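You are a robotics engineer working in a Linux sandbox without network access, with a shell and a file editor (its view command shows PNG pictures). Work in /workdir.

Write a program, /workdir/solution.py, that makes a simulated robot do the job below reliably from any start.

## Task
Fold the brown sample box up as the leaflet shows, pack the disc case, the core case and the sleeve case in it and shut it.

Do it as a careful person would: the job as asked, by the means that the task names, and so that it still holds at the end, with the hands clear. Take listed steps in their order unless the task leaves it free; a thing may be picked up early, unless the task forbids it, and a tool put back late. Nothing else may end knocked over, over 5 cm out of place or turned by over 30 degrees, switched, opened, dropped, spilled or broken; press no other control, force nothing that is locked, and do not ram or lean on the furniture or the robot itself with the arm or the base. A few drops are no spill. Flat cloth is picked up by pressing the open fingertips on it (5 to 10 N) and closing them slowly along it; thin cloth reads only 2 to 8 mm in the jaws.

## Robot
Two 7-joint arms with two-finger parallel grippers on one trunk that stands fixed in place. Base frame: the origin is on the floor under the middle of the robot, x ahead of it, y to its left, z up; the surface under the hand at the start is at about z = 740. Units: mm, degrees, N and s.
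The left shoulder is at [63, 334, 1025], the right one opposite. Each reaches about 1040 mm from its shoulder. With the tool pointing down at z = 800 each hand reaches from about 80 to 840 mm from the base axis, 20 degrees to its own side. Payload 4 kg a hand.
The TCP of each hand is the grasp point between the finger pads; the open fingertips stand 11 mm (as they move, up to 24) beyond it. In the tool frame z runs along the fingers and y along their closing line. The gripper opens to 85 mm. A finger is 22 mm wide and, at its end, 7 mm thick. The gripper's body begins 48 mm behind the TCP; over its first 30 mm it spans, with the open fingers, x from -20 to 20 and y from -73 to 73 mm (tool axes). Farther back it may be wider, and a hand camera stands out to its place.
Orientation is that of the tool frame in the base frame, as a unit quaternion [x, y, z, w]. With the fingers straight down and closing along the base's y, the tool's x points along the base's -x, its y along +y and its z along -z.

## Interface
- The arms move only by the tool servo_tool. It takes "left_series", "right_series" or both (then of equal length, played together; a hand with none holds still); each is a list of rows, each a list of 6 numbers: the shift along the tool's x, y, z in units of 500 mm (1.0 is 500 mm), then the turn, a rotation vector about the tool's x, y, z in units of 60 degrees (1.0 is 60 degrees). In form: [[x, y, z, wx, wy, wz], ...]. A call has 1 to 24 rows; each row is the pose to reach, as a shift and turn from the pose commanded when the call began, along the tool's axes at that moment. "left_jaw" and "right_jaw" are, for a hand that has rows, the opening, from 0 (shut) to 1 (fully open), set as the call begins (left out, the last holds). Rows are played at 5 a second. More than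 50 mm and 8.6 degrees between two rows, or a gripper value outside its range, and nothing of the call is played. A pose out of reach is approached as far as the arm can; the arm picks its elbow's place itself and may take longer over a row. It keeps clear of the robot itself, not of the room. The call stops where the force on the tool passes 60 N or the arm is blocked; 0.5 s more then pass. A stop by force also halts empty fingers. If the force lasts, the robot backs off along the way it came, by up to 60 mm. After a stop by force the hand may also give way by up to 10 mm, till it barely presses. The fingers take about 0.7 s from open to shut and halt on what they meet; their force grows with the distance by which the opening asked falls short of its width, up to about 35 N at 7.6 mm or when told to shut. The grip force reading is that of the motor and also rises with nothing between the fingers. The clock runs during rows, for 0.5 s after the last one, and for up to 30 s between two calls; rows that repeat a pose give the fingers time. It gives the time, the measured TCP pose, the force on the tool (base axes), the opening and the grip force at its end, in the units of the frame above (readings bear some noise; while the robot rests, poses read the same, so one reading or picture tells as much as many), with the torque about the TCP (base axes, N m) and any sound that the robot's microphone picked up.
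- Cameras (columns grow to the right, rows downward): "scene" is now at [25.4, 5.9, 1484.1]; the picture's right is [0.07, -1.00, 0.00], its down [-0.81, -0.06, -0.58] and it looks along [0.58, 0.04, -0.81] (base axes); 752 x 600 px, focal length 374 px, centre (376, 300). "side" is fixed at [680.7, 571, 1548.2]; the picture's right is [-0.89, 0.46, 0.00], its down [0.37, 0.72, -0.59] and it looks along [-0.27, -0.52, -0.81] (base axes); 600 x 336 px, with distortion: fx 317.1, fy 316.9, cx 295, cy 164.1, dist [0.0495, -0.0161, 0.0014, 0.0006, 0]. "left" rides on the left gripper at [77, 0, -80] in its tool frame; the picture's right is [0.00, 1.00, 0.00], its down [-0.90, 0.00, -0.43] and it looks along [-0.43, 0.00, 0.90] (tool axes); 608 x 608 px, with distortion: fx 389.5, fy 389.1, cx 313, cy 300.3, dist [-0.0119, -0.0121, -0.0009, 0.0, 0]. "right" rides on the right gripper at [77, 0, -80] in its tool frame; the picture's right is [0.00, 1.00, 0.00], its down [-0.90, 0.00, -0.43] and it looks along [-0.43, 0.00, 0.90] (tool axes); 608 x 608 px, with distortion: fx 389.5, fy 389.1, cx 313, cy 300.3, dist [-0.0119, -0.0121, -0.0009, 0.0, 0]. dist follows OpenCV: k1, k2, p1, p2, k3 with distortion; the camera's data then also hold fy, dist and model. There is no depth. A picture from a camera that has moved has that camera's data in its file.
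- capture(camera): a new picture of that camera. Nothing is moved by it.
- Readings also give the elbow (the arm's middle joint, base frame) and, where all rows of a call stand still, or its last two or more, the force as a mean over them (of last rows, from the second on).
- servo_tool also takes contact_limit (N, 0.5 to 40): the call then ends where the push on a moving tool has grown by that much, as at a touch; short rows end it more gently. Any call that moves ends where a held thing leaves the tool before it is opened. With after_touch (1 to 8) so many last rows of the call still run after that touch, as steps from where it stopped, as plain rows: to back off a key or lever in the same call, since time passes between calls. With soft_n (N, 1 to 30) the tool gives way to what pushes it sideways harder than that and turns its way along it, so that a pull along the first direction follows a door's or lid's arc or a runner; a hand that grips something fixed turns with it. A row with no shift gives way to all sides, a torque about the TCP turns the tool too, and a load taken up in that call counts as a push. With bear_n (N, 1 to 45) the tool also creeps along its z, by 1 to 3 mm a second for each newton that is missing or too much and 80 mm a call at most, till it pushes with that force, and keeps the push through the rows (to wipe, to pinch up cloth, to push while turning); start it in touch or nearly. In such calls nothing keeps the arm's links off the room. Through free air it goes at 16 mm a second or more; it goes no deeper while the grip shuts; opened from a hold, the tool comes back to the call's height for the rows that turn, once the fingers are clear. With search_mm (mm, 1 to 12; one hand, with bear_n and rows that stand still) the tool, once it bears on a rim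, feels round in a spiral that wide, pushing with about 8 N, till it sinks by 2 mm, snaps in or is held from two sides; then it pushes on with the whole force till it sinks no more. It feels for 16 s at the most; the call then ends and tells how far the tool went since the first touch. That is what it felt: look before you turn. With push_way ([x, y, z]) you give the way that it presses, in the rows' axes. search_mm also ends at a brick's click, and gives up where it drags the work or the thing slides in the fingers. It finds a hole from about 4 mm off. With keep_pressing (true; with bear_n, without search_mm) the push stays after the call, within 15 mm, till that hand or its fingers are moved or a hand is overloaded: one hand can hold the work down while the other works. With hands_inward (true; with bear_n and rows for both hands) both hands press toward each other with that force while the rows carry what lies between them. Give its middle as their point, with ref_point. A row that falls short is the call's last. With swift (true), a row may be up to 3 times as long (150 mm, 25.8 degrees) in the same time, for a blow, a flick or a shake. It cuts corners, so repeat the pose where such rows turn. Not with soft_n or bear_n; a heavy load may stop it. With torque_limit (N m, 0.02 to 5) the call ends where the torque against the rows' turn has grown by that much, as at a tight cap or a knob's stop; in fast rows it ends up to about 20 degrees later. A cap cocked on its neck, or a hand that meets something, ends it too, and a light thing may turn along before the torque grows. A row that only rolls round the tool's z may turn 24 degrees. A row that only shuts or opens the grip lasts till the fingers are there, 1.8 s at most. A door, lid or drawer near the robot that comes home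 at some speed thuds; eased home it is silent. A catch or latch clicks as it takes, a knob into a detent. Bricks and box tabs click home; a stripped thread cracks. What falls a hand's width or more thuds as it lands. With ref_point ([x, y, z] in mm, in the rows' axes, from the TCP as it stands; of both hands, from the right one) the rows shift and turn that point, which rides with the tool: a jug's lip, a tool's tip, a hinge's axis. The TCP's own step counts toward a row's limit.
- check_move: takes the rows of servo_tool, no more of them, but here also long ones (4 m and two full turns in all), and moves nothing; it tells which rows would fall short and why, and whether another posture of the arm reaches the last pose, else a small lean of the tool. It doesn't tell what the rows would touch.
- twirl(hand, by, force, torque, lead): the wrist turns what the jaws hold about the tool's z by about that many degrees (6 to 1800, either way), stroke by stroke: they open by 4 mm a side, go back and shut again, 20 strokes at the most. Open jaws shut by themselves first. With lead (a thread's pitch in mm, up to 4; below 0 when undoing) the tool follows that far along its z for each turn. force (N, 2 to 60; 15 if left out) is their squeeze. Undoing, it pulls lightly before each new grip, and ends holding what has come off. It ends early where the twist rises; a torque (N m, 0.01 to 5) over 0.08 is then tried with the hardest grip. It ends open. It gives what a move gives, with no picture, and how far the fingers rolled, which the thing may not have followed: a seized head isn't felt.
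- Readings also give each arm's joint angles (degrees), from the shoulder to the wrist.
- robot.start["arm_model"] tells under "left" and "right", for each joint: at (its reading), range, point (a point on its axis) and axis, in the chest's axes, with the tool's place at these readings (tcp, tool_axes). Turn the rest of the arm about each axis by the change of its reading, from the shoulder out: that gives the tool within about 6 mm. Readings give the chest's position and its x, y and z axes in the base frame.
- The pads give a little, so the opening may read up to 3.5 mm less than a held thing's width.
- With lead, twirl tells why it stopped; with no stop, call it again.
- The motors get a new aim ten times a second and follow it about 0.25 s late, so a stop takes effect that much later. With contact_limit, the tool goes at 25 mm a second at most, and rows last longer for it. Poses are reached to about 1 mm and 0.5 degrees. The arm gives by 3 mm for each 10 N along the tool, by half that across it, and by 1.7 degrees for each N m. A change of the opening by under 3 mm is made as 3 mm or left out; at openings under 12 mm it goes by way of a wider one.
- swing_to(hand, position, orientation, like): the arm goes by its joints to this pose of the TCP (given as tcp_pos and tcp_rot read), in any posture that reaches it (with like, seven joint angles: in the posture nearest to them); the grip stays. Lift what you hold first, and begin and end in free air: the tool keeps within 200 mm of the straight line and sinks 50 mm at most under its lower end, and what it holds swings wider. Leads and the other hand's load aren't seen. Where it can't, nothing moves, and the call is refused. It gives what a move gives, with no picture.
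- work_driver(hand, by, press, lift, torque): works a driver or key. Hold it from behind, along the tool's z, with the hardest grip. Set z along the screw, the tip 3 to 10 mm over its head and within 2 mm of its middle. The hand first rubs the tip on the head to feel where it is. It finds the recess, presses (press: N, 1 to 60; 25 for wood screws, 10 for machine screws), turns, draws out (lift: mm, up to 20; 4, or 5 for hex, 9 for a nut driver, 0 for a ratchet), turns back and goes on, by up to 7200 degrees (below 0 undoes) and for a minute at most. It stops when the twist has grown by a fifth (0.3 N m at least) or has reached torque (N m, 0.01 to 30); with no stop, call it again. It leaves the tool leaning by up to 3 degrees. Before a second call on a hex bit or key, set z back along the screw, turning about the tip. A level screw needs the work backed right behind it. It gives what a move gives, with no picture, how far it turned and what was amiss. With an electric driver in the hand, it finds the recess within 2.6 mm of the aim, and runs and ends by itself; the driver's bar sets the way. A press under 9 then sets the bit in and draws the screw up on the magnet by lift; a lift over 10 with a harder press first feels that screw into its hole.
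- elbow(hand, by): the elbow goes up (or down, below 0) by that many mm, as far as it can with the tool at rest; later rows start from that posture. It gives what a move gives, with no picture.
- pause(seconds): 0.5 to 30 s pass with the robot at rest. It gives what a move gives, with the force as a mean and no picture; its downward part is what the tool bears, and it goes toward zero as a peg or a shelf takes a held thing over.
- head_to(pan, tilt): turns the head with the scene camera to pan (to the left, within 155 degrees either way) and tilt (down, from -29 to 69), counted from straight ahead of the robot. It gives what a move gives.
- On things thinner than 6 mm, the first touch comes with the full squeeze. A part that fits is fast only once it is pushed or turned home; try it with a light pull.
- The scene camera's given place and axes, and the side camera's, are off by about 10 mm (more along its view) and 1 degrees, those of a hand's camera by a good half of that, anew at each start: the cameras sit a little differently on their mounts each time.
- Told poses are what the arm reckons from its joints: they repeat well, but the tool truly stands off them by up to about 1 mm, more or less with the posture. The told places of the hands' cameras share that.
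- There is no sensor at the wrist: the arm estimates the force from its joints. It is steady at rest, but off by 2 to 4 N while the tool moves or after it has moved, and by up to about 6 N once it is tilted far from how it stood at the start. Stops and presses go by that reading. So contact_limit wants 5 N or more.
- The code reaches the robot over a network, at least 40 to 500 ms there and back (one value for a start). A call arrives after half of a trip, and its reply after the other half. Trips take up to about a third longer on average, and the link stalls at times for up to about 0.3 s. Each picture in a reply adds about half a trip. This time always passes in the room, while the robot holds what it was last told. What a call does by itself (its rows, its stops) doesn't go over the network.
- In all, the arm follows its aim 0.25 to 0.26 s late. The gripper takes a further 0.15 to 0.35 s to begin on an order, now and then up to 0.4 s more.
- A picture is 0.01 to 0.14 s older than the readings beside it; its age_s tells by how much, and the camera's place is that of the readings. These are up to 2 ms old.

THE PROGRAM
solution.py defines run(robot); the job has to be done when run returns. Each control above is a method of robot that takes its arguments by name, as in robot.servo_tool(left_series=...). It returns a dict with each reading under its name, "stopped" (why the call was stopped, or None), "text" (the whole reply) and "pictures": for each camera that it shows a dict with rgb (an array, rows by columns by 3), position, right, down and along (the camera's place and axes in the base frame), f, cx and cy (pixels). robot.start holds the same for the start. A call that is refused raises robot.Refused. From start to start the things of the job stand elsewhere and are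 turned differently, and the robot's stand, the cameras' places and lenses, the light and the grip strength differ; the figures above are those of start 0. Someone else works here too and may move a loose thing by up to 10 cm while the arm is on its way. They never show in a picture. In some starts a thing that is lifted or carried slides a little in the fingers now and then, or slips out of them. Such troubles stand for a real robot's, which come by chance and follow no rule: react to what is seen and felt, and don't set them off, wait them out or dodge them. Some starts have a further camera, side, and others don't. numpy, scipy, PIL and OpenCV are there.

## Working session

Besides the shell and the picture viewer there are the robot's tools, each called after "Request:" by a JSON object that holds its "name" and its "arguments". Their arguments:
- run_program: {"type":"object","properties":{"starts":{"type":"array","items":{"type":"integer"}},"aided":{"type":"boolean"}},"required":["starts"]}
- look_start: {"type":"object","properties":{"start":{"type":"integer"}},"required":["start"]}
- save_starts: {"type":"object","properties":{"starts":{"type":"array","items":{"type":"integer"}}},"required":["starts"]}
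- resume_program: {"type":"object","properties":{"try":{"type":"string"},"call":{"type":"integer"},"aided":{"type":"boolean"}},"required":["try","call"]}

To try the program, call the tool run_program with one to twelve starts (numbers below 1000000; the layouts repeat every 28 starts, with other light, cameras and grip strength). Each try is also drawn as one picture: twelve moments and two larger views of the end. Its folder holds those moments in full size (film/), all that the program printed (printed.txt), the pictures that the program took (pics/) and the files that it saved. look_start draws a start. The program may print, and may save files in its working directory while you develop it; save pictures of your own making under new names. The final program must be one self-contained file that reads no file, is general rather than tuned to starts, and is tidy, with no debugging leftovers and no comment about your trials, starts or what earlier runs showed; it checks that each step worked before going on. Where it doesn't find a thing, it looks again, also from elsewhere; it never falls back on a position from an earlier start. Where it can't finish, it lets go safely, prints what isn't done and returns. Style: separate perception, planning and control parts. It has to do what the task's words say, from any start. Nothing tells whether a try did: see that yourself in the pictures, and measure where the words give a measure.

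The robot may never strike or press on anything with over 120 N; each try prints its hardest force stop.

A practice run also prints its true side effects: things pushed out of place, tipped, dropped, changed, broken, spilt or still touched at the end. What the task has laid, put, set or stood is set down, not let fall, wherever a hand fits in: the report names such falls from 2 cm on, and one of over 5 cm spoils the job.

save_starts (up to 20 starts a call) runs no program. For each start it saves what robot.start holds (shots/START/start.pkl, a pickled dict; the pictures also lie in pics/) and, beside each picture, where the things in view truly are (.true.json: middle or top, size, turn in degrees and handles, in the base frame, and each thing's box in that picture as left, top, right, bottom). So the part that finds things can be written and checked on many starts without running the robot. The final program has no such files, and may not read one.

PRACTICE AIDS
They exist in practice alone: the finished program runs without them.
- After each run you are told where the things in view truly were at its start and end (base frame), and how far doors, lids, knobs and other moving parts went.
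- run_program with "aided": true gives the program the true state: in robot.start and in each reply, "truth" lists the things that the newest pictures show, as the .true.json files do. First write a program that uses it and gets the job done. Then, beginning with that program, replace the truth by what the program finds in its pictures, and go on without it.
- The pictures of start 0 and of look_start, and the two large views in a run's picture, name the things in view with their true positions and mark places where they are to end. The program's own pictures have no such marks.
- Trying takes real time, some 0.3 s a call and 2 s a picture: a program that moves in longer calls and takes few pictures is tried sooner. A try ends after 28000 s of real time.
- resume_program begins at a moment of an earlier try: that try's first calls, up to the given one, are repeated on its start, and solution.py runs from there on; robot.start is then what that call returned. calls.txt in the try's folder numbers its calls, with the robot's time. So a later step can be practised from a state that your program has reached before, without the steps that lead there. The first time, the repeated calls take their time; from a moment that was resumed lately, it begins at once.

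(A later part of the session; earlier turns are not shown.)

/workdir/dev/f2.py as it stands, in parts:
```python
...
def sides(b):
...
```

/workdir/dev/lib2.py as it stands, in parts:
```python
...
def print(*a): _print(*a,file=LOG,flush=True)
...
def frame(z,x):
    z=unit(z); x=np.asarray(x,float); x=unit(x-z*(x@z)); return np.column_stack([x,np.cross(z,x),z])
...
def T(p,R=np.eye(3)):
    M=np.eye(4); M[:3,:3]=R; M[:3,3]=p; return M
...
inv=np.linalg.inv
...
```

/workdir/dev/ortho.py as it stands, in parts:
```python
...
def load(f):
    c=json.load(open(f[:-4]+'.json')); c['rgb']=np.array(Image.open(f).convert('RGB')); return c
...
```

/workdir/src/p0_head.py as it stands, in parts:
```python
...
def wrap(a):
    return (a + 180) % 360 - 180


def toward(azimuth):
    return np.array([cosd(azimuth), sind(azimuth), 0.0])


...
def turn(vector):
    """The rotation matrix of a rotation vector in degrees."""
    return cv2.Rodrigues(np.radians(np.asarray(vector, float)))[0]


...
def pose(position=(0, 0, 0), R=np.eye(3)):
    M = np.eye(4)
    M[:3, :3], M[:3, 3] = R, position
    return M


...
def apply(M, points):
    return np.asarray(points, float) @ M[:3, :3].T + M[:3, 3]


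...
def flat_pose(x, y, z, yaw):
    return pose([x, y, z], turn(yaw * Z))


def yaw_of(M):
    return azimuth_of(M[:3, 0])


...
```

```bash
cd /workdir; cat > src/p1_things.py <<'E'
def symmetric(half):
    """An outline from its right half."""
    return half + [(-x, y) for x, y in reversed(half)]


def corners(low, high):
    return np.array(list(itertools.product(*zip(low, high))), float)


CARD = 3.0
Panel = namedtuple("Panel", "parent hinge outward width outline")


def box_panels():
    """The panels of the flat blank, each after the one it hangs on."""
    panels = {
        "base": Panel(None, (0, 0), 0, 0, symmetric([(101.5, -61.7), (101.5, 61.7)])),
        "front wall": Panel("base", (0, -61.7), 270, 41.1, symmetric([(102.8, -61.7), (102.8, -102.8)])),
        "wall top": Panel("front wall", (0, -102.8), 270, 6.7, symmetric([(98.6, -102.8), (98.6, -109.5)])),
        "inner wall": Panel("wall top", (0, -109.5), 270, 38.5, symmetric([(98.5, -109.5), (96.2, -148.0)])),
        "back wall": Panel("base", (0, 61.7), 90, 40.9, symmetric([(100.5, 61.7), (100.5, 102.6)])),
        "lid": Panel("back wall", (0, 102.6), 90, 113.1, symmetric([(97.0, 102.6), (97.0, 215.7)])),
        "flap": Panel("lid", (0, 215.7), 90, 32.5, symmetric([(91.0, 215.7), (80.5, 248.2)])),
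    }
    pairs = {
        "side": Panel("base", (101.5, 0), 0, 41.0, [(101.5, -58.2), (142.5, -58.2), (142.5, 58.2), (101.5, 58.2)]),
        "front ear": Panel("{} side", (122, -58.2), 270, 52.0,
                           [(104.5, -58.2), (140.8, -58.2), (140.8, -91.0), (131.0, -110.2), (104.5, -110.2)]),
        "back ear": Panel("{} side", (122, 58.2), 90, 47.5,
                          [(104.0, 58.2), (140.8, 58.2), (140.8, 87.0), (130.5, 105.7), (104.0, 105.7)]),
        "tab": Panel("inner wall", (56, -148.0), 270, 3.2, [(38.5, -148), (73.7, -148), (72.7, -151.2), (39.5, -151.2)]),
        "wing": Panel("lid", (97, 170), 0, 32.2,
                      [(97, 109.0), (106.5, 113.0), (118, 124.0), (129.2, 145.0), (129.2, 197.0), (97, 209.0)]),
    }
    for (side, sign), (name, p) in itertools.product((("right", 1), ("left", -1)), pairs.items()):
        panels[f"{side} {name}"] = Panel(
            p.parent.format(side), (sign * p.hinge[0], p.hinge[1]), p.outward if sign > 0 else 180 - p.outward,
            p.width, [(sign * x, y) for x, y in p.outline])
    return panels


PANELS = box_panels()
PRISMS = {name: np.array([(x, y, z) for x, y in p.outline for z in (0, CARD)]) for name, p in PANELS.items()}
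BLANK_MIDDLE = np.array([0, 48.0, 0])
BLANK_RADIUS = 220
CASE_SIZE = np.array([44.0, 74.0, 20.0])
CASES = ("disc", "core", "sleeve")


class Box:
    """The box's pose and the angle by which each of its creases is folded."""

    def __init__(self, frame, angles=()):
        self.frame = frame
        self.angles = {**dict.fromkeys(PANELS, 0.0), **dict(angles)}

    def at(self, frame):
        return Box(frame, self.angles)

    def folded(self, angles):
        return Box(self.frame, {**self.angles, **angles})

    def frames(self):
        """For each panel, the pose that takes its place in the flat blank to where it is now."""
        frames = {None: self.frame}
        for name, p in PANELS.items():
            frames[name] = frames[p.parent]
            if self.angles[name]:
                R = turn(toward(p.outward - 90) * self.angles[name])
                pivot = np.array([*p.hinge, CARD / 2])
                frames[name] = frames[name] @ pose(pivot - R @ pivot, R)
        return frames

    def crease(self, name):
        """The frame under the middle of a panel's crease, with x toward the unfolded panel."""
        p = PANELS[name]
        return self.frames()[p.parent] @ flat_pose(*p.hinge, 0, p.outward)

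    def solids(self):
        frames = self.frames()
        return [apply(frames[name], PRISMS[name]) for name in PANELS]

    def top(self):
        return max(solid[:, 2].max() for solid in self.solids())

    def middle(self):
        return apply(self.frame, BLANK_MIDDLE)


class Case(namedtuple("Case", "frame size")):
    """A case at rest: the frame under its middle and its extent along that frame's axes."""

    def solids(self):
        return [apply(self.frame, corners(self.size * [-0.5, -0.5, 0], self.size * [0.5, 0.5, 1]))]

    def middle(self):
        return apply(self.frame, self.size[2] / 2 * Z)

    def lies_flat(self):
        return self.size[2] == CASE_SIZE[2]


E
cat > src/p2_perception.py <<'E'
# =============================================================================
# Perception
# =============================================================================

MOUNT_ERROR = np.array([4, 4, 10, 0.7, 0.7, 0.7])
TABLE_HUE = np.array([0.268, 0.365, 0.332])


def nudge(error):
    """The pose made of a shift and a rotation vector."""
    return pose(error[:3], turn(error[3:]))


def grown(mask, radius):
    disc = cv2.getStructuringElement(cv2.MORPH_ELLIPSE, (2 * radius + 1,) * 2)
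    return cv2.dilate(mask.astype(np.uint8), disc) > 0


def opened(mask):
    return cv2.morphologyEx(mask.astype(np.uint8), cv2.MORPH_OPEN, np.ones((2, 2), np.uint8), anchor=(0, 0)) > 0


def hues(rgb):
    """Red less green and green less blue, as shares of the brightness, and the brightness."""
    r, g, b = np.moveaxis(rgb, 2, 0)
    total = r + g + b + 6
    return (r - g) / total, (g - b) / total, total / 3


class View:
    """A picture, freed of lens distortion and sorted by colour."""

    def __init__(self, picture, mount=np.eye(4)):
        axes = np.column_stack([picture[k] for k in ("right", "down", "along")])
        self.told = pose(picture["position"], Rotation.from_matrix(axes).as_matrix())
        self.pose = self.told @ mount
        self.focal = np.array([picture["f"], picture.get("fy", picture["f"])])
        self.centre = np.array([picture["cx"], picture["cy"]]) - 0.5
        lens = np.array([[self.focal[0], 0, self.centre[0]], [0, self.focal[1], self.centre[1]], [0, 0, 1]])
        rgb = np.asarray(picture["rgb"], np.float32)
        rgb = cv2.undistort(rgb, lens, np.array(picture.get("dist", np.zeros(5)), float))
        self._sort(cv2.GaussianBlur(rgb, (0, 0), 0.8))
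        self.rim = self._card_rim()

    def _sort(self, rgb):
        warm, yellow, light = hues(rgb)
        greenish = (warm < -0.055) & (abs(yellow - 0.035) < 0.06) & (light > 40)
        if greenish.mean() > 0.02:
            table = np.median(rgb[greenish], axis=0)
            rgb = rgb * (TABLE_HUE / TABLE_HUE.sum() * table.sum() / table).astype(np.float32)
            warm, yellow, light = hues(rgb)
        self.redness = rgb[..., 0] - rgb[..., 1]
        self.table = (warm < -0.045) & (warm > -0.2) & (yellow > -0.03) & (yellow < 0.1) & (light > 20)
        self.card = (warm > 0.035) & (warm < 0.17) & (yellow > 0.07) & (yellow < 0.22) & (light > 45)
        self.cases = {"disc": (yellow < -0.11) & (warm < 0) & (light > 18),
                      "core": (warm > 0.22) & (abs(yellow) < 0.075) & (light > 18),
                      "sleeve": (yellow > 0.135) & (warm < -0.13) & (light > 18)}

    def _card_rim(self):
        """Points on the border between card and table, to a fraction of a pixel."""
        near = grown(self.card, 3) & grown(self.table, 3) & ~grown(sum(self.cases.values()), 3)
        points = []
        for dy, dx in ((0, 1), (1, 0)):
            a, b = self.redness[:-1, :-1], self.redness[dy:, dx:][:len(near) - 1, :near.shape[1] - 1]
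            rows, cols = np.nonzero((a * b < 0) & (abs(a - b) > 5) & near[:-1, :-1])
            part = a[rows, cols] / (a[rows, cols] - b[rows, cols])
            points.append(np.column_stack([cols + dx * part, rows + dy * part]))
        return np.vstack(points)

    def project(self, points):
        p = (points - self.pose[:3, 3]) @ self.pose[:3, :3]
        return p[..., :2] / np.maximum(p[..., 2:], 10) * self.focal + self.centre

    def onto_level(self, pixels, z):
        """Where the rays through these pixels meet the level z."""
        rays = np.column_stack([(pixels - self.centre) / self.focal, np.ones(len(pixels))]) @ self.pose[:3, :3].T
        return self.pose[:3, 3] + rays * ((z - self.pose[2, 3]) / np.minimum(rays[:, 2], -1e-3))[:, None]

    def hulls(self, solids):
        return [cv2.convexHull(self.project(s).astype(np.float32))[:, 0] for s in solids]

    def outside(self, solids, pixels):
        """How far the pixels lie outside the silhouette of the convex solids, below 0 inside."""
        distance = np.full(len(pixels), np.inf)
        for solid in solids:
            projected = self.project(solid)
            hull = projected[cv2.convexHull(projected.astype(np.float32), returnPoints=False)[:, 0]]
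            edges = np.roll(hull, -1, axis=0) - hull
            normals = edges[:, ::-1] * [1, -1] / (norm(edges, axis=1)[:, None] + 1e-9)
            distance = np.minimum(distance, (normals @ pixels.T - (normals * hull).sum(1)[:, None]).max(0))
        return distance

    def silhouette(self, solids):
        return filled(self.table.shape, self.hulls(solids))

    def from_above(self, mask, grid, z):
        """The mask as it would lie on the level z, on a grid."""
        pixels = self.project(grid.points(z)).astype(np.float32)
        return cv2.remap(mask.astype(np.float32), pixels[..., 0], pixels[..., 1], cv2.INTER_LINEAR)


def filled(shape, polygons):
    mask = np.zeros(shape, np.uint8)
    for polygon in polygons:
        cv2.fillConvexPoly(mask, np.round(np.clip(polygon, -1e4, 1e4) * 8).astype(np.int32), 1, shift=3)
    return mask > 0


class Grid:
    """Square cells on the table; rows run along y and columns along x."""

    def __init__(self, low, high, cell):
        self.low, self.cell = np.array(low, float), cell
        self.shape = tuple(((np.array(high) - self.low) // cell + 1).astype(int)[::-1])

    def points(self, z):
        rows, cols = np.indices(self.shape)
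        return np.dstack([self.low[0] + cols * self.cell, self.low[1] + rows * self.cell, np.full(self.shape, z)])

    def cells(self, points):
        return (np.asarray(points)[..., :2] - self.low) / self.cell

    def read(self, values, points):
        cols, rows = np.moveaxis(np.round(self.cells(points)).astype(int), -1, 0)
        return values[np.clip(rows, 0, self.shape[0] - 1), np.clip(cols, 0, self.shape[1] - 1)]

    def distance_to(self, mask):
        return cv2.distanceTransform((~mask).astype(np.uint8), cv2.DIST_L2, 5) * self.cell


TABLE_GRID = Grid((-100, -800), (1100, 800), 4)


def rims_near(views, solids, reach, count=400):
    """For each view, a sample of its card rim within so many pixels of the solids' silhouette."""
    rims = [view.rim[abs(view.outside(solids, view.rim)) < reach] for view in views]
    return [rim[::len(rim) // count + 1] for rim in rims]


def robust_fit(misfit, start, prior, scales):
    """Minimises pixel misfits, counting outliers ever less, plus the squares of prior."""
    values = np.array(start, float)
    for scale in scales:
        def residuals(v):
            r = misfit(v)
            return np.r_[np.sign(r) * np.sqrt(np.log1p((r / scale) ** 2)) * scale, prior(v)]
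        values = least_squares(lambda v: residuals(v - 100), values + 100, diff_step=2e-4, max_nfev=12, ftol=1e-4).x - 100
    return values


def search_box(views, box):
    """The box, folded as it is, wherever on the table its silhouette fits best."""
    z, (x, y, _) = box.frame[2, 3], box.frame[:3, 3]
    patch = Grid((x - 360, y - 360), (x + 360, y + 360), TABLE_GRID.cell)
    seen = [view.from_above(view.card * 1.0 - view.table, TABLE_GRID, z) for view in views]
    best = []
    for yaw in range(0, 360, 4):
        solids = box.at(flat_pose(x, y, z, yaw)).solids()
        score = 0
        for view, colours in zip(views, seen):
            shape = filled(patch.shape, [patch.cells(view.onto_level(h, z)) for h in view.hulls(solids)])
            score = score + cv2.filter2D(colours, -1, np.float32(2.0 * shape - grown(shape, 8)),
                                         borderType=cv2.BORDER_CONSTANT)
        row, col = np.unravel_index(np.argmax(score), score.shape)
        best.append((score[row, col], *(TABLE_GRID.low + np.array([col, row]) * TABLE_GRID.cell), z, yaw))
    return box.at(flat_pose(*max(best)[1:]))


def refine_box(views, box, creases, scales):
    """Fits the box's pose and the given creases to the card's rim in the views."""
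    start = np.array([*box.frame[:2, 3], yaw_of(box.frame)] + [box.angles[c] for c in creases])
    rims = rims_near(views, box.solids(), 4 * scales[0] + 3)

    def box_of(v):
        return Box(flat_pose(v[0], v[1], box.frame[2, 3], v[2]), {**box.angles, **dict(zip(creases, v[3:]))})

    def misfit(v):
        solids = box_of(v).solids()
        return np.concatenate([view.outside(solids, rim) for view, rim in zip(views, rims)])

    weights = np.array([0.02] * 3 + [0.1] * len(creases))
    return box_of(robust_fit(misfit, start, lambda v: (v - start) * weights, scales))


def scan_crease(views, box, crease):
    """The box with this crease at the angle that explains the colours best."""
    def wrong_pixels(angle):
        solids = box.folded({crease: angle}).solids()
        shapes = [view.silhouette(solids) for view in views]
        wrong = sum(np.count_nonzero(s & v.table) - np.count_nonzero(s & v.card) for s, v in zip(shapes, views))
        return wrong + 2 * abs(angle - box.angles[crease])

    return box.folded({crease: min([box.angles[crease], *range(-5, 131, 5)], key=wrong_pixels)})


def agreement(views, box):
    """The share of the box's outline, where it is seen against the table, that has card's rim on it."""
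    hits = total = 0
    for view in views:
        shape = view.silhouette(box.solids())
        outline = shape & grown(~shape, 1) & grown(view.table | view.card, 1)
        rim = np.zeros(shape.shape, bool)
        rim[tuple(np.round(view.rim).astype(int).T[::-1])] = True
        hits, total = hits + np.count_nonzero(outline & grown(rim, 2)), total + np.count_nonzero(outline)
    return hits / max(total, 200)


def measure_box(views, box, creases):
    """The box near its expected place, with the given creases measured, or None if it is not there."""
    box = refine_box(views, box, [], (10, 3))
    for crease in list(creases) * min(len(creases), 2):
        box = scan_crease(views, box, crease)
    box = refine_box(views, box, creases, (2.5, 1))
    return box if agreement(views, box) > 0.6 else None


def calibrate(views_by_camera, box, level_known=False):
    """Finds how each camera sits on its mount from views of the flat blank; returns the mounts and the box."""
    cameras = list(views_by_camera)
    start = np.r_[box.frame[:3, 3], yaw_of(box.frame), np.zeros(6 * len(cameras))]
    weights = np.r_[[10 if level_known else 0.02] * 4, np.tile(2 / MOUNT_ERROR, len(cameras))]
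    views = [view for camera in cameras for view in views_by_camera[camera]]

    def settle(v):
        mounts = {camera: nudge(error) for camera, error in zip(cameras, v[4:].reshape(-1, 6))}
        for camera in cameras:
            for view in views_by_camera[camera]:
                view.pose = view.told @ mounts[camera]
        return mounts, box.at(flat_pose(*v[:4]))

    def misfit(v):
        solids = settle(v)[1].solids()
        return np.concatenate([view.outside(solids, rim) for view, rim in zip(views, rims)])

    values = start
    for reach, scales in ((45, (12, 4)), (6, (1,))):
        rims = rims_near(views, settle(values)[1].solids(), reach, 300)
        values = robust_fit(misfit, values, lambda v: (v - start) * weights, scales)
    return settle(values)


def case_outline(view, name, level, near=None):
    """Pixels round the patch of this case's colour that is on the table, or None."""
    count, labels = cv2.connectedComponents(grown(opened(view.cases[name]), 2).astype(np.uint8))
    rows, cols = np.nonzero(view.cases[name] & (labels > 0))
    pixels = np.column_stack([cols, rows]).astype(float)
    spots = view.onto_level(pixels, level + CASE_SIZE[2])
    area = (norm(spots - view.pose[:3, 3], axis=1) / view.focal[0]) ** 2
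    within = (spots[:, 0] > 100) & (spots[:, 0] < 900) & (abs(spots[:, 1]) < 620)
    if near is not None:
        within &= norm(spots[:, :2] - near[:2], axis=1) < 190
    sizes = np.bincount(labels[rows, cols], area * within, count)
    if not len(pixels) or sizes.max() < 250:
        return None
    middle = spots[labels[rows, cols] == sizes.argmax()].mean(0)
    for radius in (75, 60):
        own = norm(spots - middle, axis=1) < radius
        hull = cv2.convexHull(pixels[own].astype(np.float32))[:, 0]
        middle = np.r_[cv2.minAreaRect(view.onto_level(hull, middle[2])[:, :2].astype(np.float32))[0], middle[2]]
    return np.vstack([np.linspace(a, b, int(norm(b - a) / 2) + 1, endpoint=False)
                      for a, b in zip(hull, np.roll(hull, -1, axis=0))])


def find_case(view, name, level, near=None):
    """The case as it lies on the level, and the misfit of its outline in mm; (None, inf) if it is not in view."""
    outline = case_outline(view, name, level, near)
    if outline is None:
        return None, np.inf
    fits = []
    for axes, doubt in (((0, 1, 2), 0), ((2, 1, 0), 0.4), ((2, 0, 1), 0.4)):
        size = CASE_SIZE[list(axes)]
        (x, y), sides, angle = cv2.minAreaRect(view.onto_level(outline, level + 0.6 * size[2])[:, :2].astype(np.float32))
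        for yaw in (angle, angle + 90) if doubt else (angle + 90 * (sides[0] > sides[1]),):
            def misfit(v):
                return view.outside(Case(flat_pose(v[0], v[1], level, v[2]), size).solids(), outline) + 0.5
            v = robust_fit(misfit, (x, y, yaw), lambda v: [], (3,))
            case = Case(flat_pose(v[0], v[1], level, v[2]), size)
            pixel = norm(case.middle() - view.pose[:3, 3]) / view.focal[0]
            fits.append((np.mean(abs(misfit(v))) * pixel + doubt, case))
    error, case = min(fits, key=lambda fit: fit[0])
    return case, error


class Table:
    """Where the table top is free: how far each place is from its edges and from the things that stay on it."""

    def __init__(self, view, level, loose_things):
        self.level = level
        loose = grown(view.silhouette([s for thing in loose_things for s in thing.solids()]), 7)
        seen = view.from_above(view.table, TABLE_GRID, level) > 0.5
        seen = ~grown(~grown(seen, 3), 3)
        _, labels, stats, _ = cv2.connectedComponentsWithStats(seen.astype(np.uint8))
        seen = labels == 1 + np.argmax(stats[1:, cv2.CC_STAT_AREA])
        top = filled(seen.shape, [cv2.convexHull(np.argwhere(seen)[:, ::-1].astype(np.int32))[:, 0]])
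        taken = top & ~seen & (view.from_above(loose, TABLE_GRID, level) < 0.5)
        self._edge = TABLE_GRID.distance_to(~top) - TABLE_GRID.distance_to(top)
        self._room = TABLE_GRID.distance_to(grown(taken & ~grown(~taken, 2), 2))

    def inside(self, points):
        """How far the points lie within the table's edges."""
        return TABLE_GRID.read(self._edge, points)

    def room(self, points):
        """How far the points are, seen from above, from things that stand on the table."""
        return TABLE_GRID.read(self._room, points)


E
cat > dev/t1.py <<'E'
import sys,pickle,json,glob,time
exec(''.join(open(f'src/{p}.py').read() for p in ('p0_head','p1_things','p2_perception')))
np.set_printoptions(precision=1,suppress=True,linewidth=170)
ims=[]
for s in range(28):
    d=pickle.load(open(f'shots/{s}/start.pkl','rb'))
    th={t['name']:t for f in glob.glob(f'shots/{s}/pics/*.true.json') for t in json.load(open(f))['things']}
    t0=time.time(); v=View(d['pictures']['scene'])
    b=search_box([v],Box(flat_pose(450,0,740,0))); t1=time.time()
    b=refine_box([v],b,[],(4,1.5)); T=th['brown sample box']
    tb=Box(flat_pose(*T['centre'][:2],740,T['yaw']))
    m,b2=calibrate({'scene':[v]},tb,True)
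    out=[]; cs=[]
    for n in CASES:
        c,e=find_case(v,n,740); t=th[n+' case']
        if c is None: out.append('none'); continue
        cs.append(c); out.append('%s %.0f e%.1f %s'%((c.middle()-t['centre'])[:2].round(),wrap(2*(yaw_of(c.frame)-t['yaw']))/2,e,'' if c.lies_flat() else 'UP'))
    tab=Table(v,740,[b2]+cs)
    print(s,(b.frame[:2,3]-T['centre'][:2]).round(),'%.1f ag %.2f'%(wrap(yaw_of(b.frame)-T['yaw']),agreement([v],b2)),m['scene'][:3,3].round(),out,'%.1f %.1f'%(t1-t0,time.time()-t1))
    im=np.dstack([(tab._room==0)*255,(tab._edge>0)*120,filled(TABLE_GRID.shape,[cv2.convexHull(TABLE_GRID.cells(x).astype(np.float32))[:,0] for t in [b2]+cs for x in t.solids()])*255]).astype(np.uint8)
    ims.append(cv2.resize(im.transpose(1,0,2)[::-1,::-1].copy(),None,fx=.5,fy=.5,interpolation=cv2.INTER_AREA))
cv2.imwrite('pics/m.png',np.vstack([np.hstack(ims[i:i+7]) for i in range(0,28,7)])[...,::-1])
E
python3 dev/t1.py
```

```text
0 [ 4. -1.] -1.6 ag 0.94 [-1.  1. -3.] ['[ 2. -3.] -0 e0.6 ', '[-4. -5.] 0 e2.9 ', '[-1.  4.] -0 e3.1 '] 0.7 0.3
1 [26. -1.] 0.5 ag 0.69 [-1.  3. -2.] ['[-1. -3.] -1 e2.0 ', '[ 3. -5.] -1 e3.8 ', '[-3.  5.] -1 e3.2 '] 0.7 0.3
2 [-1. 13.] 0.7 ag 0.94 [ 1.  1. 18.] ['[-25. -12.] 89 e3.4 UP', '[-1. -3.] 0 e3.0 ', '[2. 3.] 3 e3.4 '] 0.7 0.3
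3 [-11. -16.] -0.9 ag 0.89 [-3. -1. -6.] ['[ 2. -2.] 1 e0.5 ', '[-0. -2.] -1 e3.0 ', '[-1.  4.] -1 e1.0 '] 0.6 0.3
4 [-3. 11.] 0.4 ag 0.97 [ 1.  0. 12.] ['[-0. -3.] 0 e0.9 ', '[-4. -2.] -0 e2.2 ', '[1. 1.] 1 e3.7 '] 0.6 0.2
5 [  4. -17.] 0.5 ag 0.77 [-2.  0. 11.] ['[ 4. -3.] -4 e3.5 ', '[-36. -14.] 4 e3.9 ', '[-2.  3.] 1 e4.3 '] 0.6 0.2
6 [-14. -17.] -1.2 ag 0.54 [-2.  0. 24.] ['[  2. -22.] -0 e2.9 ', '[ 12. -15.] -10 e3.9 ', '[-6. 13.] 13 e4.2 UP'] 0.6 0.5
7 [-27.   6.] -0.1 ag 0.95 [-1. -3. 14.] ['[5. 0.] -1 e0.7 ', '[-19. -12.] -45 e5.4 UP', '[1. 2.] -1 e2.1 '] 0.7 0.3
8 [1. 1.] -0.0 ag 0.74 [-1.  2.  0.] ['[-0. -3.] -0 e1.3 ', '[-82. -12.] 4 e3.4 ', '[-27.  19.] 87 e3.1 UP'] 0.7 0.3
9 [-2. -3.] 0.8 ag 0.93 [-1.  0. 28.] ['[-2. -5.] -2 e3.4 ', '[-0. -3.] 4 e3.7 ', '[-1.  5.] 1 e3.7 '] 0.7 0.4
10 [ -6. -23.] 0.8 ag 0.38 [ 3.  2. 16.] ['[ -8. -43.] -3 e3.0 ', '[-15. -43.] -1 e1.5 ', '[-12. -24.] -3 e3.2 UP'] 0.7 0.4
11 [ 1. -8.] 0.4 ag 0.86 [-2.  1. -4.] ['[ 2. -2.] -0 e0.5 ', '[ 3. -1.] -3 e3.4 ', '[-2.  2.] -0 e1.5 '] 0.7 0.3
12 [ 10. -13.] -0.7 ag 0.90 [-4.  4. 13.] ['[ 0. -3.] -0 e0.6 ', '[-4. -1.] 1 e2.3 ', '[-21.  19.] -88 e2.1 UP'] 0.7 0.4
13 [ 3. -7.] -0.5 ag 0.97 [-2.  0.  0.] ['[ 3. -1.] -1 e0.5 ', '[-26.  -2.] 87 e3.2 UP', '[1. 2.] 1 e3.7 '] 0.6 0.2
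14 [-1. -9.] 0.5 ag 0.97 [-2. -0. 17.] ['[3. 0.] -3 e3.4 ', '[ 2. -3.] 5 e3.7 ', '[-0.  4.] 1 e2.9 '] 0.6 0.2
15 [33.  7.] 0.5 ag 0.97 [ 1.  4. -7.] ['[-20. -19.] -80 e4.0 UP', '[ -6. -12.] 1 e4.0 UP', '[3. 4.] -0 e3.3 '] 0.6 0.4
16 [ 5. -6.] -0.0 ag 0.92 [-0.  2.  9.] ['[ 3. -5.] -1 e2.0 ', '[-29. -18.] -87 e3.2 UP', '[-2.  3.] 1 e3.4 '] 0.7 0.3
17 [-14.   3.] 0.0 ag 0.96 [-1. -2. 14.] ['[ 1. -4.] 0 e0.8 ', '[-4. -4.] 1 e4.5 ', '[0. 8.] 0 e3.2 '] 0.7 0.3
18 [4. 3.] -0.5 ag 0.70 [0. 0. 0.] ['[ 2. -7.] 1 e2.6 ', '[-18. -16.] 10 e4.4 UP', '[-13.  12.] 7 e4.2 UP'] 0.7 0.4
19 [  6. -11.] 0.2 ag 0.96 [-3.  1. 25.] ['[ 2. -3.] 0 e2.6 ', '[-15.  -6.] -12 e5.3 UP', '[3. 3.] -1 e2.9 '] 0.7 0.3
20 [1. 6.] -1.0 ag 0.32 [  3.  -8. 105.] ['[ 17. -40.] 5 e3.6 UP', '[ -1. -55.] -64 e4.9 ', '[27. 18.] -1 e4.0 UP'] 0.7 0.4
21 [7. 4.] -0.1 ag 0.22 [ 0. -6. 36.] ['[ 26. -38.] -87 e3.2 UP', '[ 22. -15.] -2 e3.5 UP', '[38. -5.] 2 e3.5 '] 0.7 0.4
22 [-4. 11.] 0.9 ag 0.68 [2. 0. 1.] ['[-11.  -7.] 3 e2.8 ', '[-11.  -6.] -4 e3.2 UP', '[2. 4.] 4 e3.8 '] 0.6 0.3
23 [-4.  2.] -0.9 ag 0.95 [-1. -0. 16.] ['[ 1. -1.] 1 e1.8 ', '[0. 0.] -1 e1.5 ', '[-0.  1.] 1 e2.6 '] 0.6 0.2
24 [16. -1.] 0.1 ag 0.96 [ 1.  3. -5.] ['[ 3. -5.] 1 e0.6 ', '[-1. -5.] -3 e3.6 ', '[5. 1.] 2 e3.1 '] 0.6 0.2
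25 [-15. -23.] -0.1 ag 0.77 [-5. -2. 25.] ['[ 1. -1.] -0 e1.2 ', '[ -7. -10.] -4 e4.5 UP', '[-0.  4.] 2 e3.1 '] 0.6 0.2
26 [-11.  -0.] -0.6 ag 0.92 [ 0. -1. 12.] ['[-1. -3.] 0 e3.6 ', '[-3. -6.] -2 e4.0 ', '[-1. 31.] 90 e3.3 UP'] 0.6 0.3
27 [18. 19.] 0.1 ag 0.94 [ 1.  4. -3.] ['[ 4. -2.] -0 e1.6 ', '[-17. -14.] 2 e3.6 ', '[-2.  4.] 0 e1.4 '] 0.6 0.3
```

View /workdir/pics/m.png

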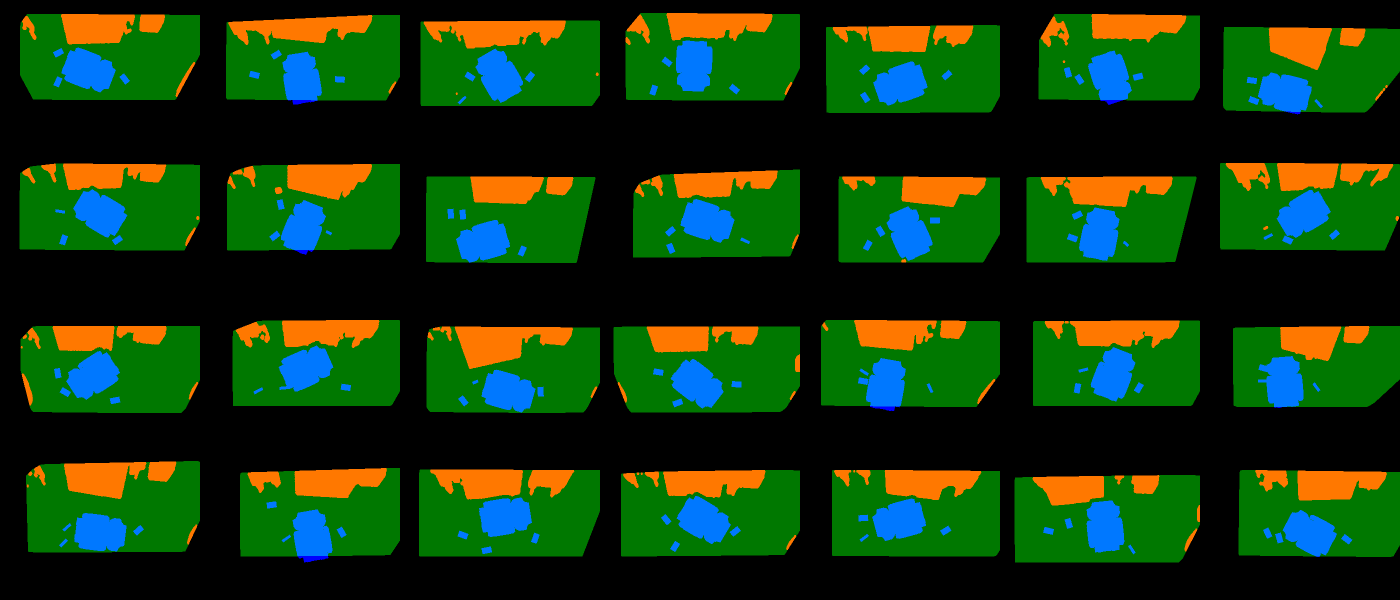

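```bash
cd /workdir; python3 - <<'E'
import re
p='src/p2_perception.py'; s=open(p).read()
s=s.replace('''        self.cases = {"disc"''','''        self.white = (light > 150) & (abs(warm) < 0.05) & (yellow < 0.06)
        self.cases = {"disc"''')
a=s.index('def case_outline'); b=s.index('def find_case')
s=s[:a]+'''def case_outline(view, name, level, near=None):
    """Pixels round this case's patch of colour and its white labels, or None."""
    colour = opened(view.cases[name])
    count, labels = cv2.connectedComponents(grown(colour | view.white, 1).astype(np.uint8))
    rows, cols = np.nonzero(colour | view.white)
    pixels, labels, coloured = np.column_stack([cols, rows]).astype(float), labels[rows, cols], colour[rows, cols]
    spots = view.onto_level(pixels, level + CASE_SIZE[2])
    coloured &= (spots[:, 0] > 100) & (spots[:, 0] < 900) & (abs(spots[:, 1]) < 620)
    if near is not None:
        coloured &= norm(spots[:, :2] - near[:2], axis=1) < 190
    areas = np.bincount(labels, coloured * (norm(spots - view.pose[:3, 3], axis=1) / view.focal[0]) ** 2, count)
    if areas.max() < 150:
        return None
    patch = labels == areas.argmax()
    away = norm(spots - spots[patch & coloured].mean(0), axis=1)
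    alone = away[patch].max() < 110
    hull = cv2.convexHull(pixels[coloured & (away < 85) | patch & alone].astype(np.float32))[:, 0]
    return np.vstack([np.linspace(a, b, int(norm(b - a) / 2) + 1, endpoint=False)
                      for a, b in zip(hull, np.roll(hull, -1, axis=0))])


'''+s[b:]
s=s.replace('''    return cv2.morphologyEx(mask.astype(np.uint8), cv2.MORPH_OPEN, np.ones((2, 2), np.uint8), anchor=(0, 0)) > 0''','''    """The mask without its lone pixels."""
    return mask & (cv2.boxFilter(mask.astype(np.uint8), -1, (3, 3), normalize=False) >= 4)''')
s=s.replace("grown(view.table | view.card, 1)","grown(view.table, 4)")
s=s.replace("def calibrate(views_by_camera, box, level_known=False):","def calibrate(views_by_camera, box):").replace("[10 if level_known else 0.02] * 4","[0.02] * 4")
s=s.replace("((45, (12, 4)), (6, (1,)))","((25, (8, 3)), (5, (1,)))")
open(p,'w').write(s)
p='dev/t1.py'; s=open(p).read()
s=s.replace("m,b2=calibrate({'scene':[v]},tb,True)","v.pose=tb.frame@inv(b.frame)@v.pose; b2=tb").replace("m['scene'][:3,3].round(),","")
open(p,'w').write(s)
E
python3 dev/t1.py | sed 's/  */ /g'
```

```text
0 [ 4. -1.] -1.6 ag 1.00 ['[ 2. -4.] 0 e0.6 ', '[-1. -2.] -2 e1.1 ', '[0. 5.] 1 e1.8 '] 0.6 0.2
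1 [26. -1.] 0.5 ag 0.99 ['[ 2. -3.] 1 e0.8 ', '[ 0. -3.] -1 e2.3 ', '[-7. -0.] -0 e1.3 '] 0.6 0.2
2 [-1. 13.] 0.7 ag 0.97 ['[2. 2.] -1 e1.7 ', '[ 2. -1.] 0 e2.4 ', '[-1. -2.] 2 e1.8 '] 0.6 0.2
3 [-11. -16.] -0.9 ag 0.94 ['[ 0. -8.] -0 e1.0 ', '[-6. -6.] -2 e2.3 ', '[3. 7.] -0 e1.1 '] 0.7 0.2
4 [-3. 11.] 0.4 ag 1.00 ['[-0. 0.] -0 e0.8 ', '[0. 1.] -0 e1.0 ', '[-0. -2.] -2 e1.7 '] 0.7 0.2
5 [ 4. -17.] 0.5 ag 0.98 ['[-0. 2.] -1 e1.1 ', '[-1. 2.] 0 e2.3 ', '[-2. 1.] 0 e1.4 '] 0.7 0.2
6 [-14. -17.] -1.2 ag 0.99 ['[-3. -9.] -1 e1.4 ', '[ 2. -7.] -1 e3.0 ', '[3. 6.] -1 e1.7 '] 0.7 0.2
7 [-27. 6.] -0.1 ag 0.99 ['[9. 4.] -1 e0.6 ', '[6. 0.] -3 e1.4 ', '[2. 2.] -1 e1.3 '] 0.6 0.2
8 [1. 1.] -0.0 ag 0.99 ['[ 0. -2.] 0 e1.1 ', '[-64. -12.] -15 e4.5 UP', '[1. 4.] -1 e2.0 '] 0.6 0.2
9 [-2. -3.] 0.8 ag 0.76 ['[13. -1.] -1 e0.9 ', '[14. -2.] 0 e0.8 ', '[ -1. -10.] 1 e1.8 '] 0.6 0.2
10 [ -6. -23.] 0.8 ag 1.00 ['[5. 1.] -3 e1.0 ', '[ 0. -2.] -0 e1.3 ', '[ 1. -0.] 1 e1.7 '] 0.7 0.2
11 [ 1. -8.] 0.4 ag 1.00 ['[ 2. -4.] -1 e0.5 ', '[-2. -4.] 0 e2.3 ', '[-2. 1.] 1 e1.3 '] 0.7 0.2
12 [ 10. -13.] -0.7 ag 0.79 ['[4. 4.] 0 e0.8 ', '[5. 5.] 2 e1.2 ', '[ 3. -0.] 0 e1.9 '] 0.7 0.2
13 [ 3. -7.] -0.5 ag 0.99 ['[ 3. -0.] -1 e0.5 ', '[-17. -13.] -88 e2.1 UP', '[-2. 4.] -1 e1.6 '] 0.7 0.2
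14 [-1. -9.] 0.5 ag 0.90 ['[2. 0.] -1 e1.2 ', '[ 2. -2.] 2 e1.8 ', '[-2. -1.] 1 e1.3 '] 0.7 0.2
15 [33. 7.] 0.5 ag 0.96 ['[-0. 1.] 1 e0.8 ', '[-0. 1.] 1 e1.7 ', '[-0. 4.] 1 e2.1 '] 0.7 0.2
16 [ 5. -6.] -0.0 ag 0.99 ['[4. 3.] -1 e1.1 ', '[-19. -8.] -80 e2.1 UP', '[-1. 1.] 0 e1.2 '] 0.7 0.2
17 [-14. 3.] 0.0 ag 0.99 ['[ 1. -2.] -1 e0.7 ', '[-2. -4.] -0 e2.6 ', '[1. 5.] 1 e1.9 '] 0.6 0.2
18 [4. 3.] -0.5 ag 0.99 ['[ 1. -4.] -1 e1.5 ', '[-1. -6.] -5 e2.6 ', '[-5. 6.] 0 e2.5 '] 0.6 0.2
19 [ 6. -11.] 0.2 ag 0.87 ['[ 6. 11.] 0 e0.8 ', '[11. 10.] -0 e1.3 ', '[ 2. -0.] 0 e1.5 '] 0.6 0.2
20 [1. 6.] -1.0 ag 0.81 ['[7. 4.] 0 e0.7 ', '[9. 7.] -1 e1.1 ', '[ 6. -10.] 1 e1.1 '] 0.7 0.2
21 [7. 4.] -0.1 ag 0.88 ['[-3. -0.] 1 e1.2 ', '[-1. 2.] 0 e1.0 ', '[ 3. -11.] -1 e1.4 '] 0.7 0.2
22 [-4. 11.] 0.9 ag 1.00 ['[-8. -8.] -2 e1.2 ', '[-0. -2.] 1 e2.1 ', '[2. 4.] 2 e1.3 '] 0.7 0.2
23 [-4. 2.] -0.9 ag 0.88 ['[1. 8.] 1 e0.8 ', '[-3. 3.] -0 e1.4 ', '[-2. -1.] 2 e1.5 '] 0.7 0.2
24 [16. -1.] 0.1 ag 0.99 ['[ 1. -6.] 0 e0.7 ', '[-4. -7.] -0 e2.5 ', '[2. 2.] 1 e1.9 '] 0.7 0.2
25 [-15. -23.] -0.1 ag 0.70 ['[3. 3.] -1 e0.7 ', '[3. 4.] -1 e1.3 ', '[ 0. -4.] -1 e1.4 '] 0.6 0.2
26 [-11. -0.] -0.6 ag 1.00 ['[-3. -2.] -0 e1.6 ', '[-3. -5.] -1 e2.5 ', '[1. 2.] 1 e2.2 '] 0.6 0.2
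27 [18. 19.] 0.1 ag 1.00 ['[ 4. -1.] -1 e0.9 ', '[-16. -12.] -85 e2.1 UP', '[-2. 5.] 1 e1.2 '] 0.6 0.2
```

```bash
cd /workdir; cat > dev/t2.py <<'E'
import sys,pickle,json,glob,time
exec(''.join(open(f'src/{p}.py').read() for p in ('p0_head','p1_things','p2_perception')))
ims=[]
for s in (8,13,16,27):
    d=pickle.load(open(f'shots/{s}/start.pkl','rb'))
    th={t['name']:t for f in glob.glob(f'shots/{s}/pics/*.true.json') for t in json.load(open(f))['things']}
    v=View(d['pictures']['scene']); u,w=v.project(np.array(th['core case']['centre'])).astype(int)
    m=np.dstack([v.cases['core']*255,v.table*120,v.white*255]).astype(np.uint8)
    o=case_outline(v,'core',740)
    im=d['pictures']['scene']['rgb'].copy()
    for p in o: m[int(p[1]),int(p[0])]=(255,255,0)
    ims.append(cv2.resize(np.vstack([x[w-30:w+30,u-40:u+40] for x in (im,m)]),None,fx=4,fy=4,interpolation=0))
cv2.imwrite('pics/m.png',np.hstack(ims)[...,::-1])
E
python3 dev/t2.py
```

```text
(no output)
```

View /workdir/pics/m.png

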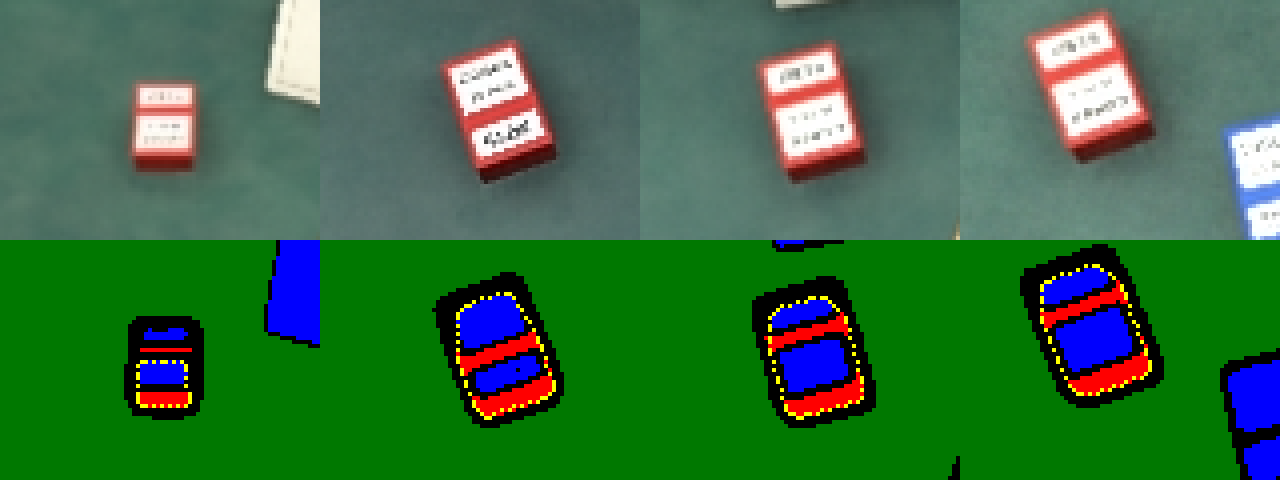

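```bash
cd /workdir; python3 - <<'E'
p='src/p2_perception.py'; s=open(p).read()
a=s.index('        self.cases = {"disc"'); b=s.index('    def _card_rim')
s=s[:a]+'''        noise = 1.5 / (light + 1)
        self.cases = {"disc": (yellow < -0.04 - noise) & (warm < 0),
                      "core": (warm - yellow > 0.05 + 2 * noise) & (yellow > -0.06),
                      "sleeve": (yellow - warm > 0.23 + noise) & (yellow > 0.1) & (warm < -0.08)}

'''+s[b:]
s=s.replace("outline) + 0.5","outline)")
s=s.replace("grown(colour | view.white, 1)","grown(colour | view.white, 2)")
open(p,'w').write(s)
E
python3 dev/t1.py | sed 's/  */ /g' | cut -d' ' -f1,7- | tr -d "'" | cut -c1-90
```

```text
0 1.00 [[ 2. -4.] 1 e0.7 , [-1. -2.] -1 e1.1 , [1. 5.] 1 e1.1 ] 0.6 0.2
1 [[ 3. -3.] 1 e0.9 , [ 2. -2.] -1 e1.1 , [-7. -2.] -1 e1.1 ] 0.6 0.2
2 [[3. 3.] -2 e1.9 , [5. 2.] -0 e0.7 , [-1. -1.] -1 e2.0 ] 0.7 0.2
3 [[ 0. -7.] 0 e0.7 , [-5. -5.] -1 e1.9 , [3. 7.] 0 e1.1 ] 0.7 0.2
4 [[0. 0.] 0 e1.2 , [1. 1.] 1 e0.9 , [ 3. -4.] -1 e0.9 ] 0.7 0.2
5 0.98 [[1. 3.] 0 e1.2 , [-0. 2.] -0 e1.9 , [-3. 1.] 0 e1.4 ] 0.7 0.2
6 [[-2. -7.] -0 e0.9 , [ 3. -6.] -0 e1.5 , [4. 7.] 0 e1.2 ] 0.7 0.2
7 [[9. 4.] -1 e0.8 , [ 5. -0.] -2 e1.1 , [3. 1.] -1 e0.7 ] 0.7 0.2
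8 [[ 1. -2.] 1 e0.8 , [-7. -2.] 0 e2.4 , [2. 4.] 2 e1.8 ] 0.7 0.2
9 [[16. -1.] -3 e1.1 , [12. -2.] 1 e1.4 , [ 2. -13.] -0 e1.4 ] 0.6 0.2
10 1.00 [[5. 2.] -2 e1.0 , [ 1. -1.] 1 e0.9 , [ 0. -3.] -1 e1.1 ] 0.6 0.2
11 1.00 [[ 3. -4.] -0 e0.5 , [ 1. -2.] 1 e1.0 , [-2. 1.] -1 e1.1 ] 0.6 0.2
12 0.79 [[4. 4.] 0 e0.9 , [7. 4.] 1 e1.0 , [ 5. -2.] -0 e1.0 ] 0.6 0.2
13 0.98 [[ 3. -1.] -1 e0.4 , [ 4. -1.] -1 e1.3 , [0. 3.] -0 e0.7 ] 0.6 0.2
14 [[3. 2.] 0 e0.8 , [ 4. -1.] 1 e1.9 , [-1. -3.] -1 e0.7 ] 0.6 0.2
15 [[2. 2.] 1 e0.9 , [0. 3.] -0 e1.2 , [-0. 2.] -0 e1.1 ] 0.6 0.2
16 0.99 [[4. 3.] -1 e1.4 , [4. 2.] -1 e1.2 , [1. 0.] 0 e0.6 ] 0.6 0.2
17 [[ 2. -1.] -1 e1.0 , [-1. -1.] 1 e0.9 , [1. 3.] 2 e1.3 ] 0.5 0.2
18 [[ 3. -3.] -0 e0.7 , [ 1. -4.] 0 e1.4 , [-4. 6.] -1 e2.3 ] 0.5 0.2
19 0.87 [[ 8. 12.] -1 e1.5 , [10. 10.] 2 e1.0 , [ 2. -1.] 1 e2.4 ] 0.5 0.2
20 [[7. 5.] 1 e1.2 , [10. 7.] 0 e0.8 , [ 8. -9.] 2 e1.2 ] 0.5 0.2
21 [[-1. 1.] 1 e1.9 , [-0. 1.] 0 e1.0 , [ 3. -11.] -2 e1.7 ] 0.6 0.2
22 [[-8. -7.] -1 e0.8 , [ 1. -3.] -0 e1.3 , [4. 5.] 1 e1.5 ] 0.6 0.2
23 [[2. 9.] 1 e1.1 , [-2. 3.] -1 e0.8 , [-0. -3.] 1 e0.6 ] 0.6 0.2
24 [[ 2. -6.] 0 e0.8 , [-1. -4.] 1 e0.7 , [3. 1.] -0 e1.7 ] 0.6 0.2
25 [[3. 3.] -1 e0.7 , [2. 5.] -0 e1.1 , [ 2. -7.] -2 e1.1 ] 0.7 0.2
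26 [[-1. -1.] -2 e0.9 , [-2. -3.] 0 e1.7 , [ 2. -1.] -2 e1.0 ] 0.7 0.2
27 [[ 4. -0.] -1 e1.2 , [6. 1.] -1 e1.2 , [-2. 5.] 1 e1.2 ] 0.7 0.2
```

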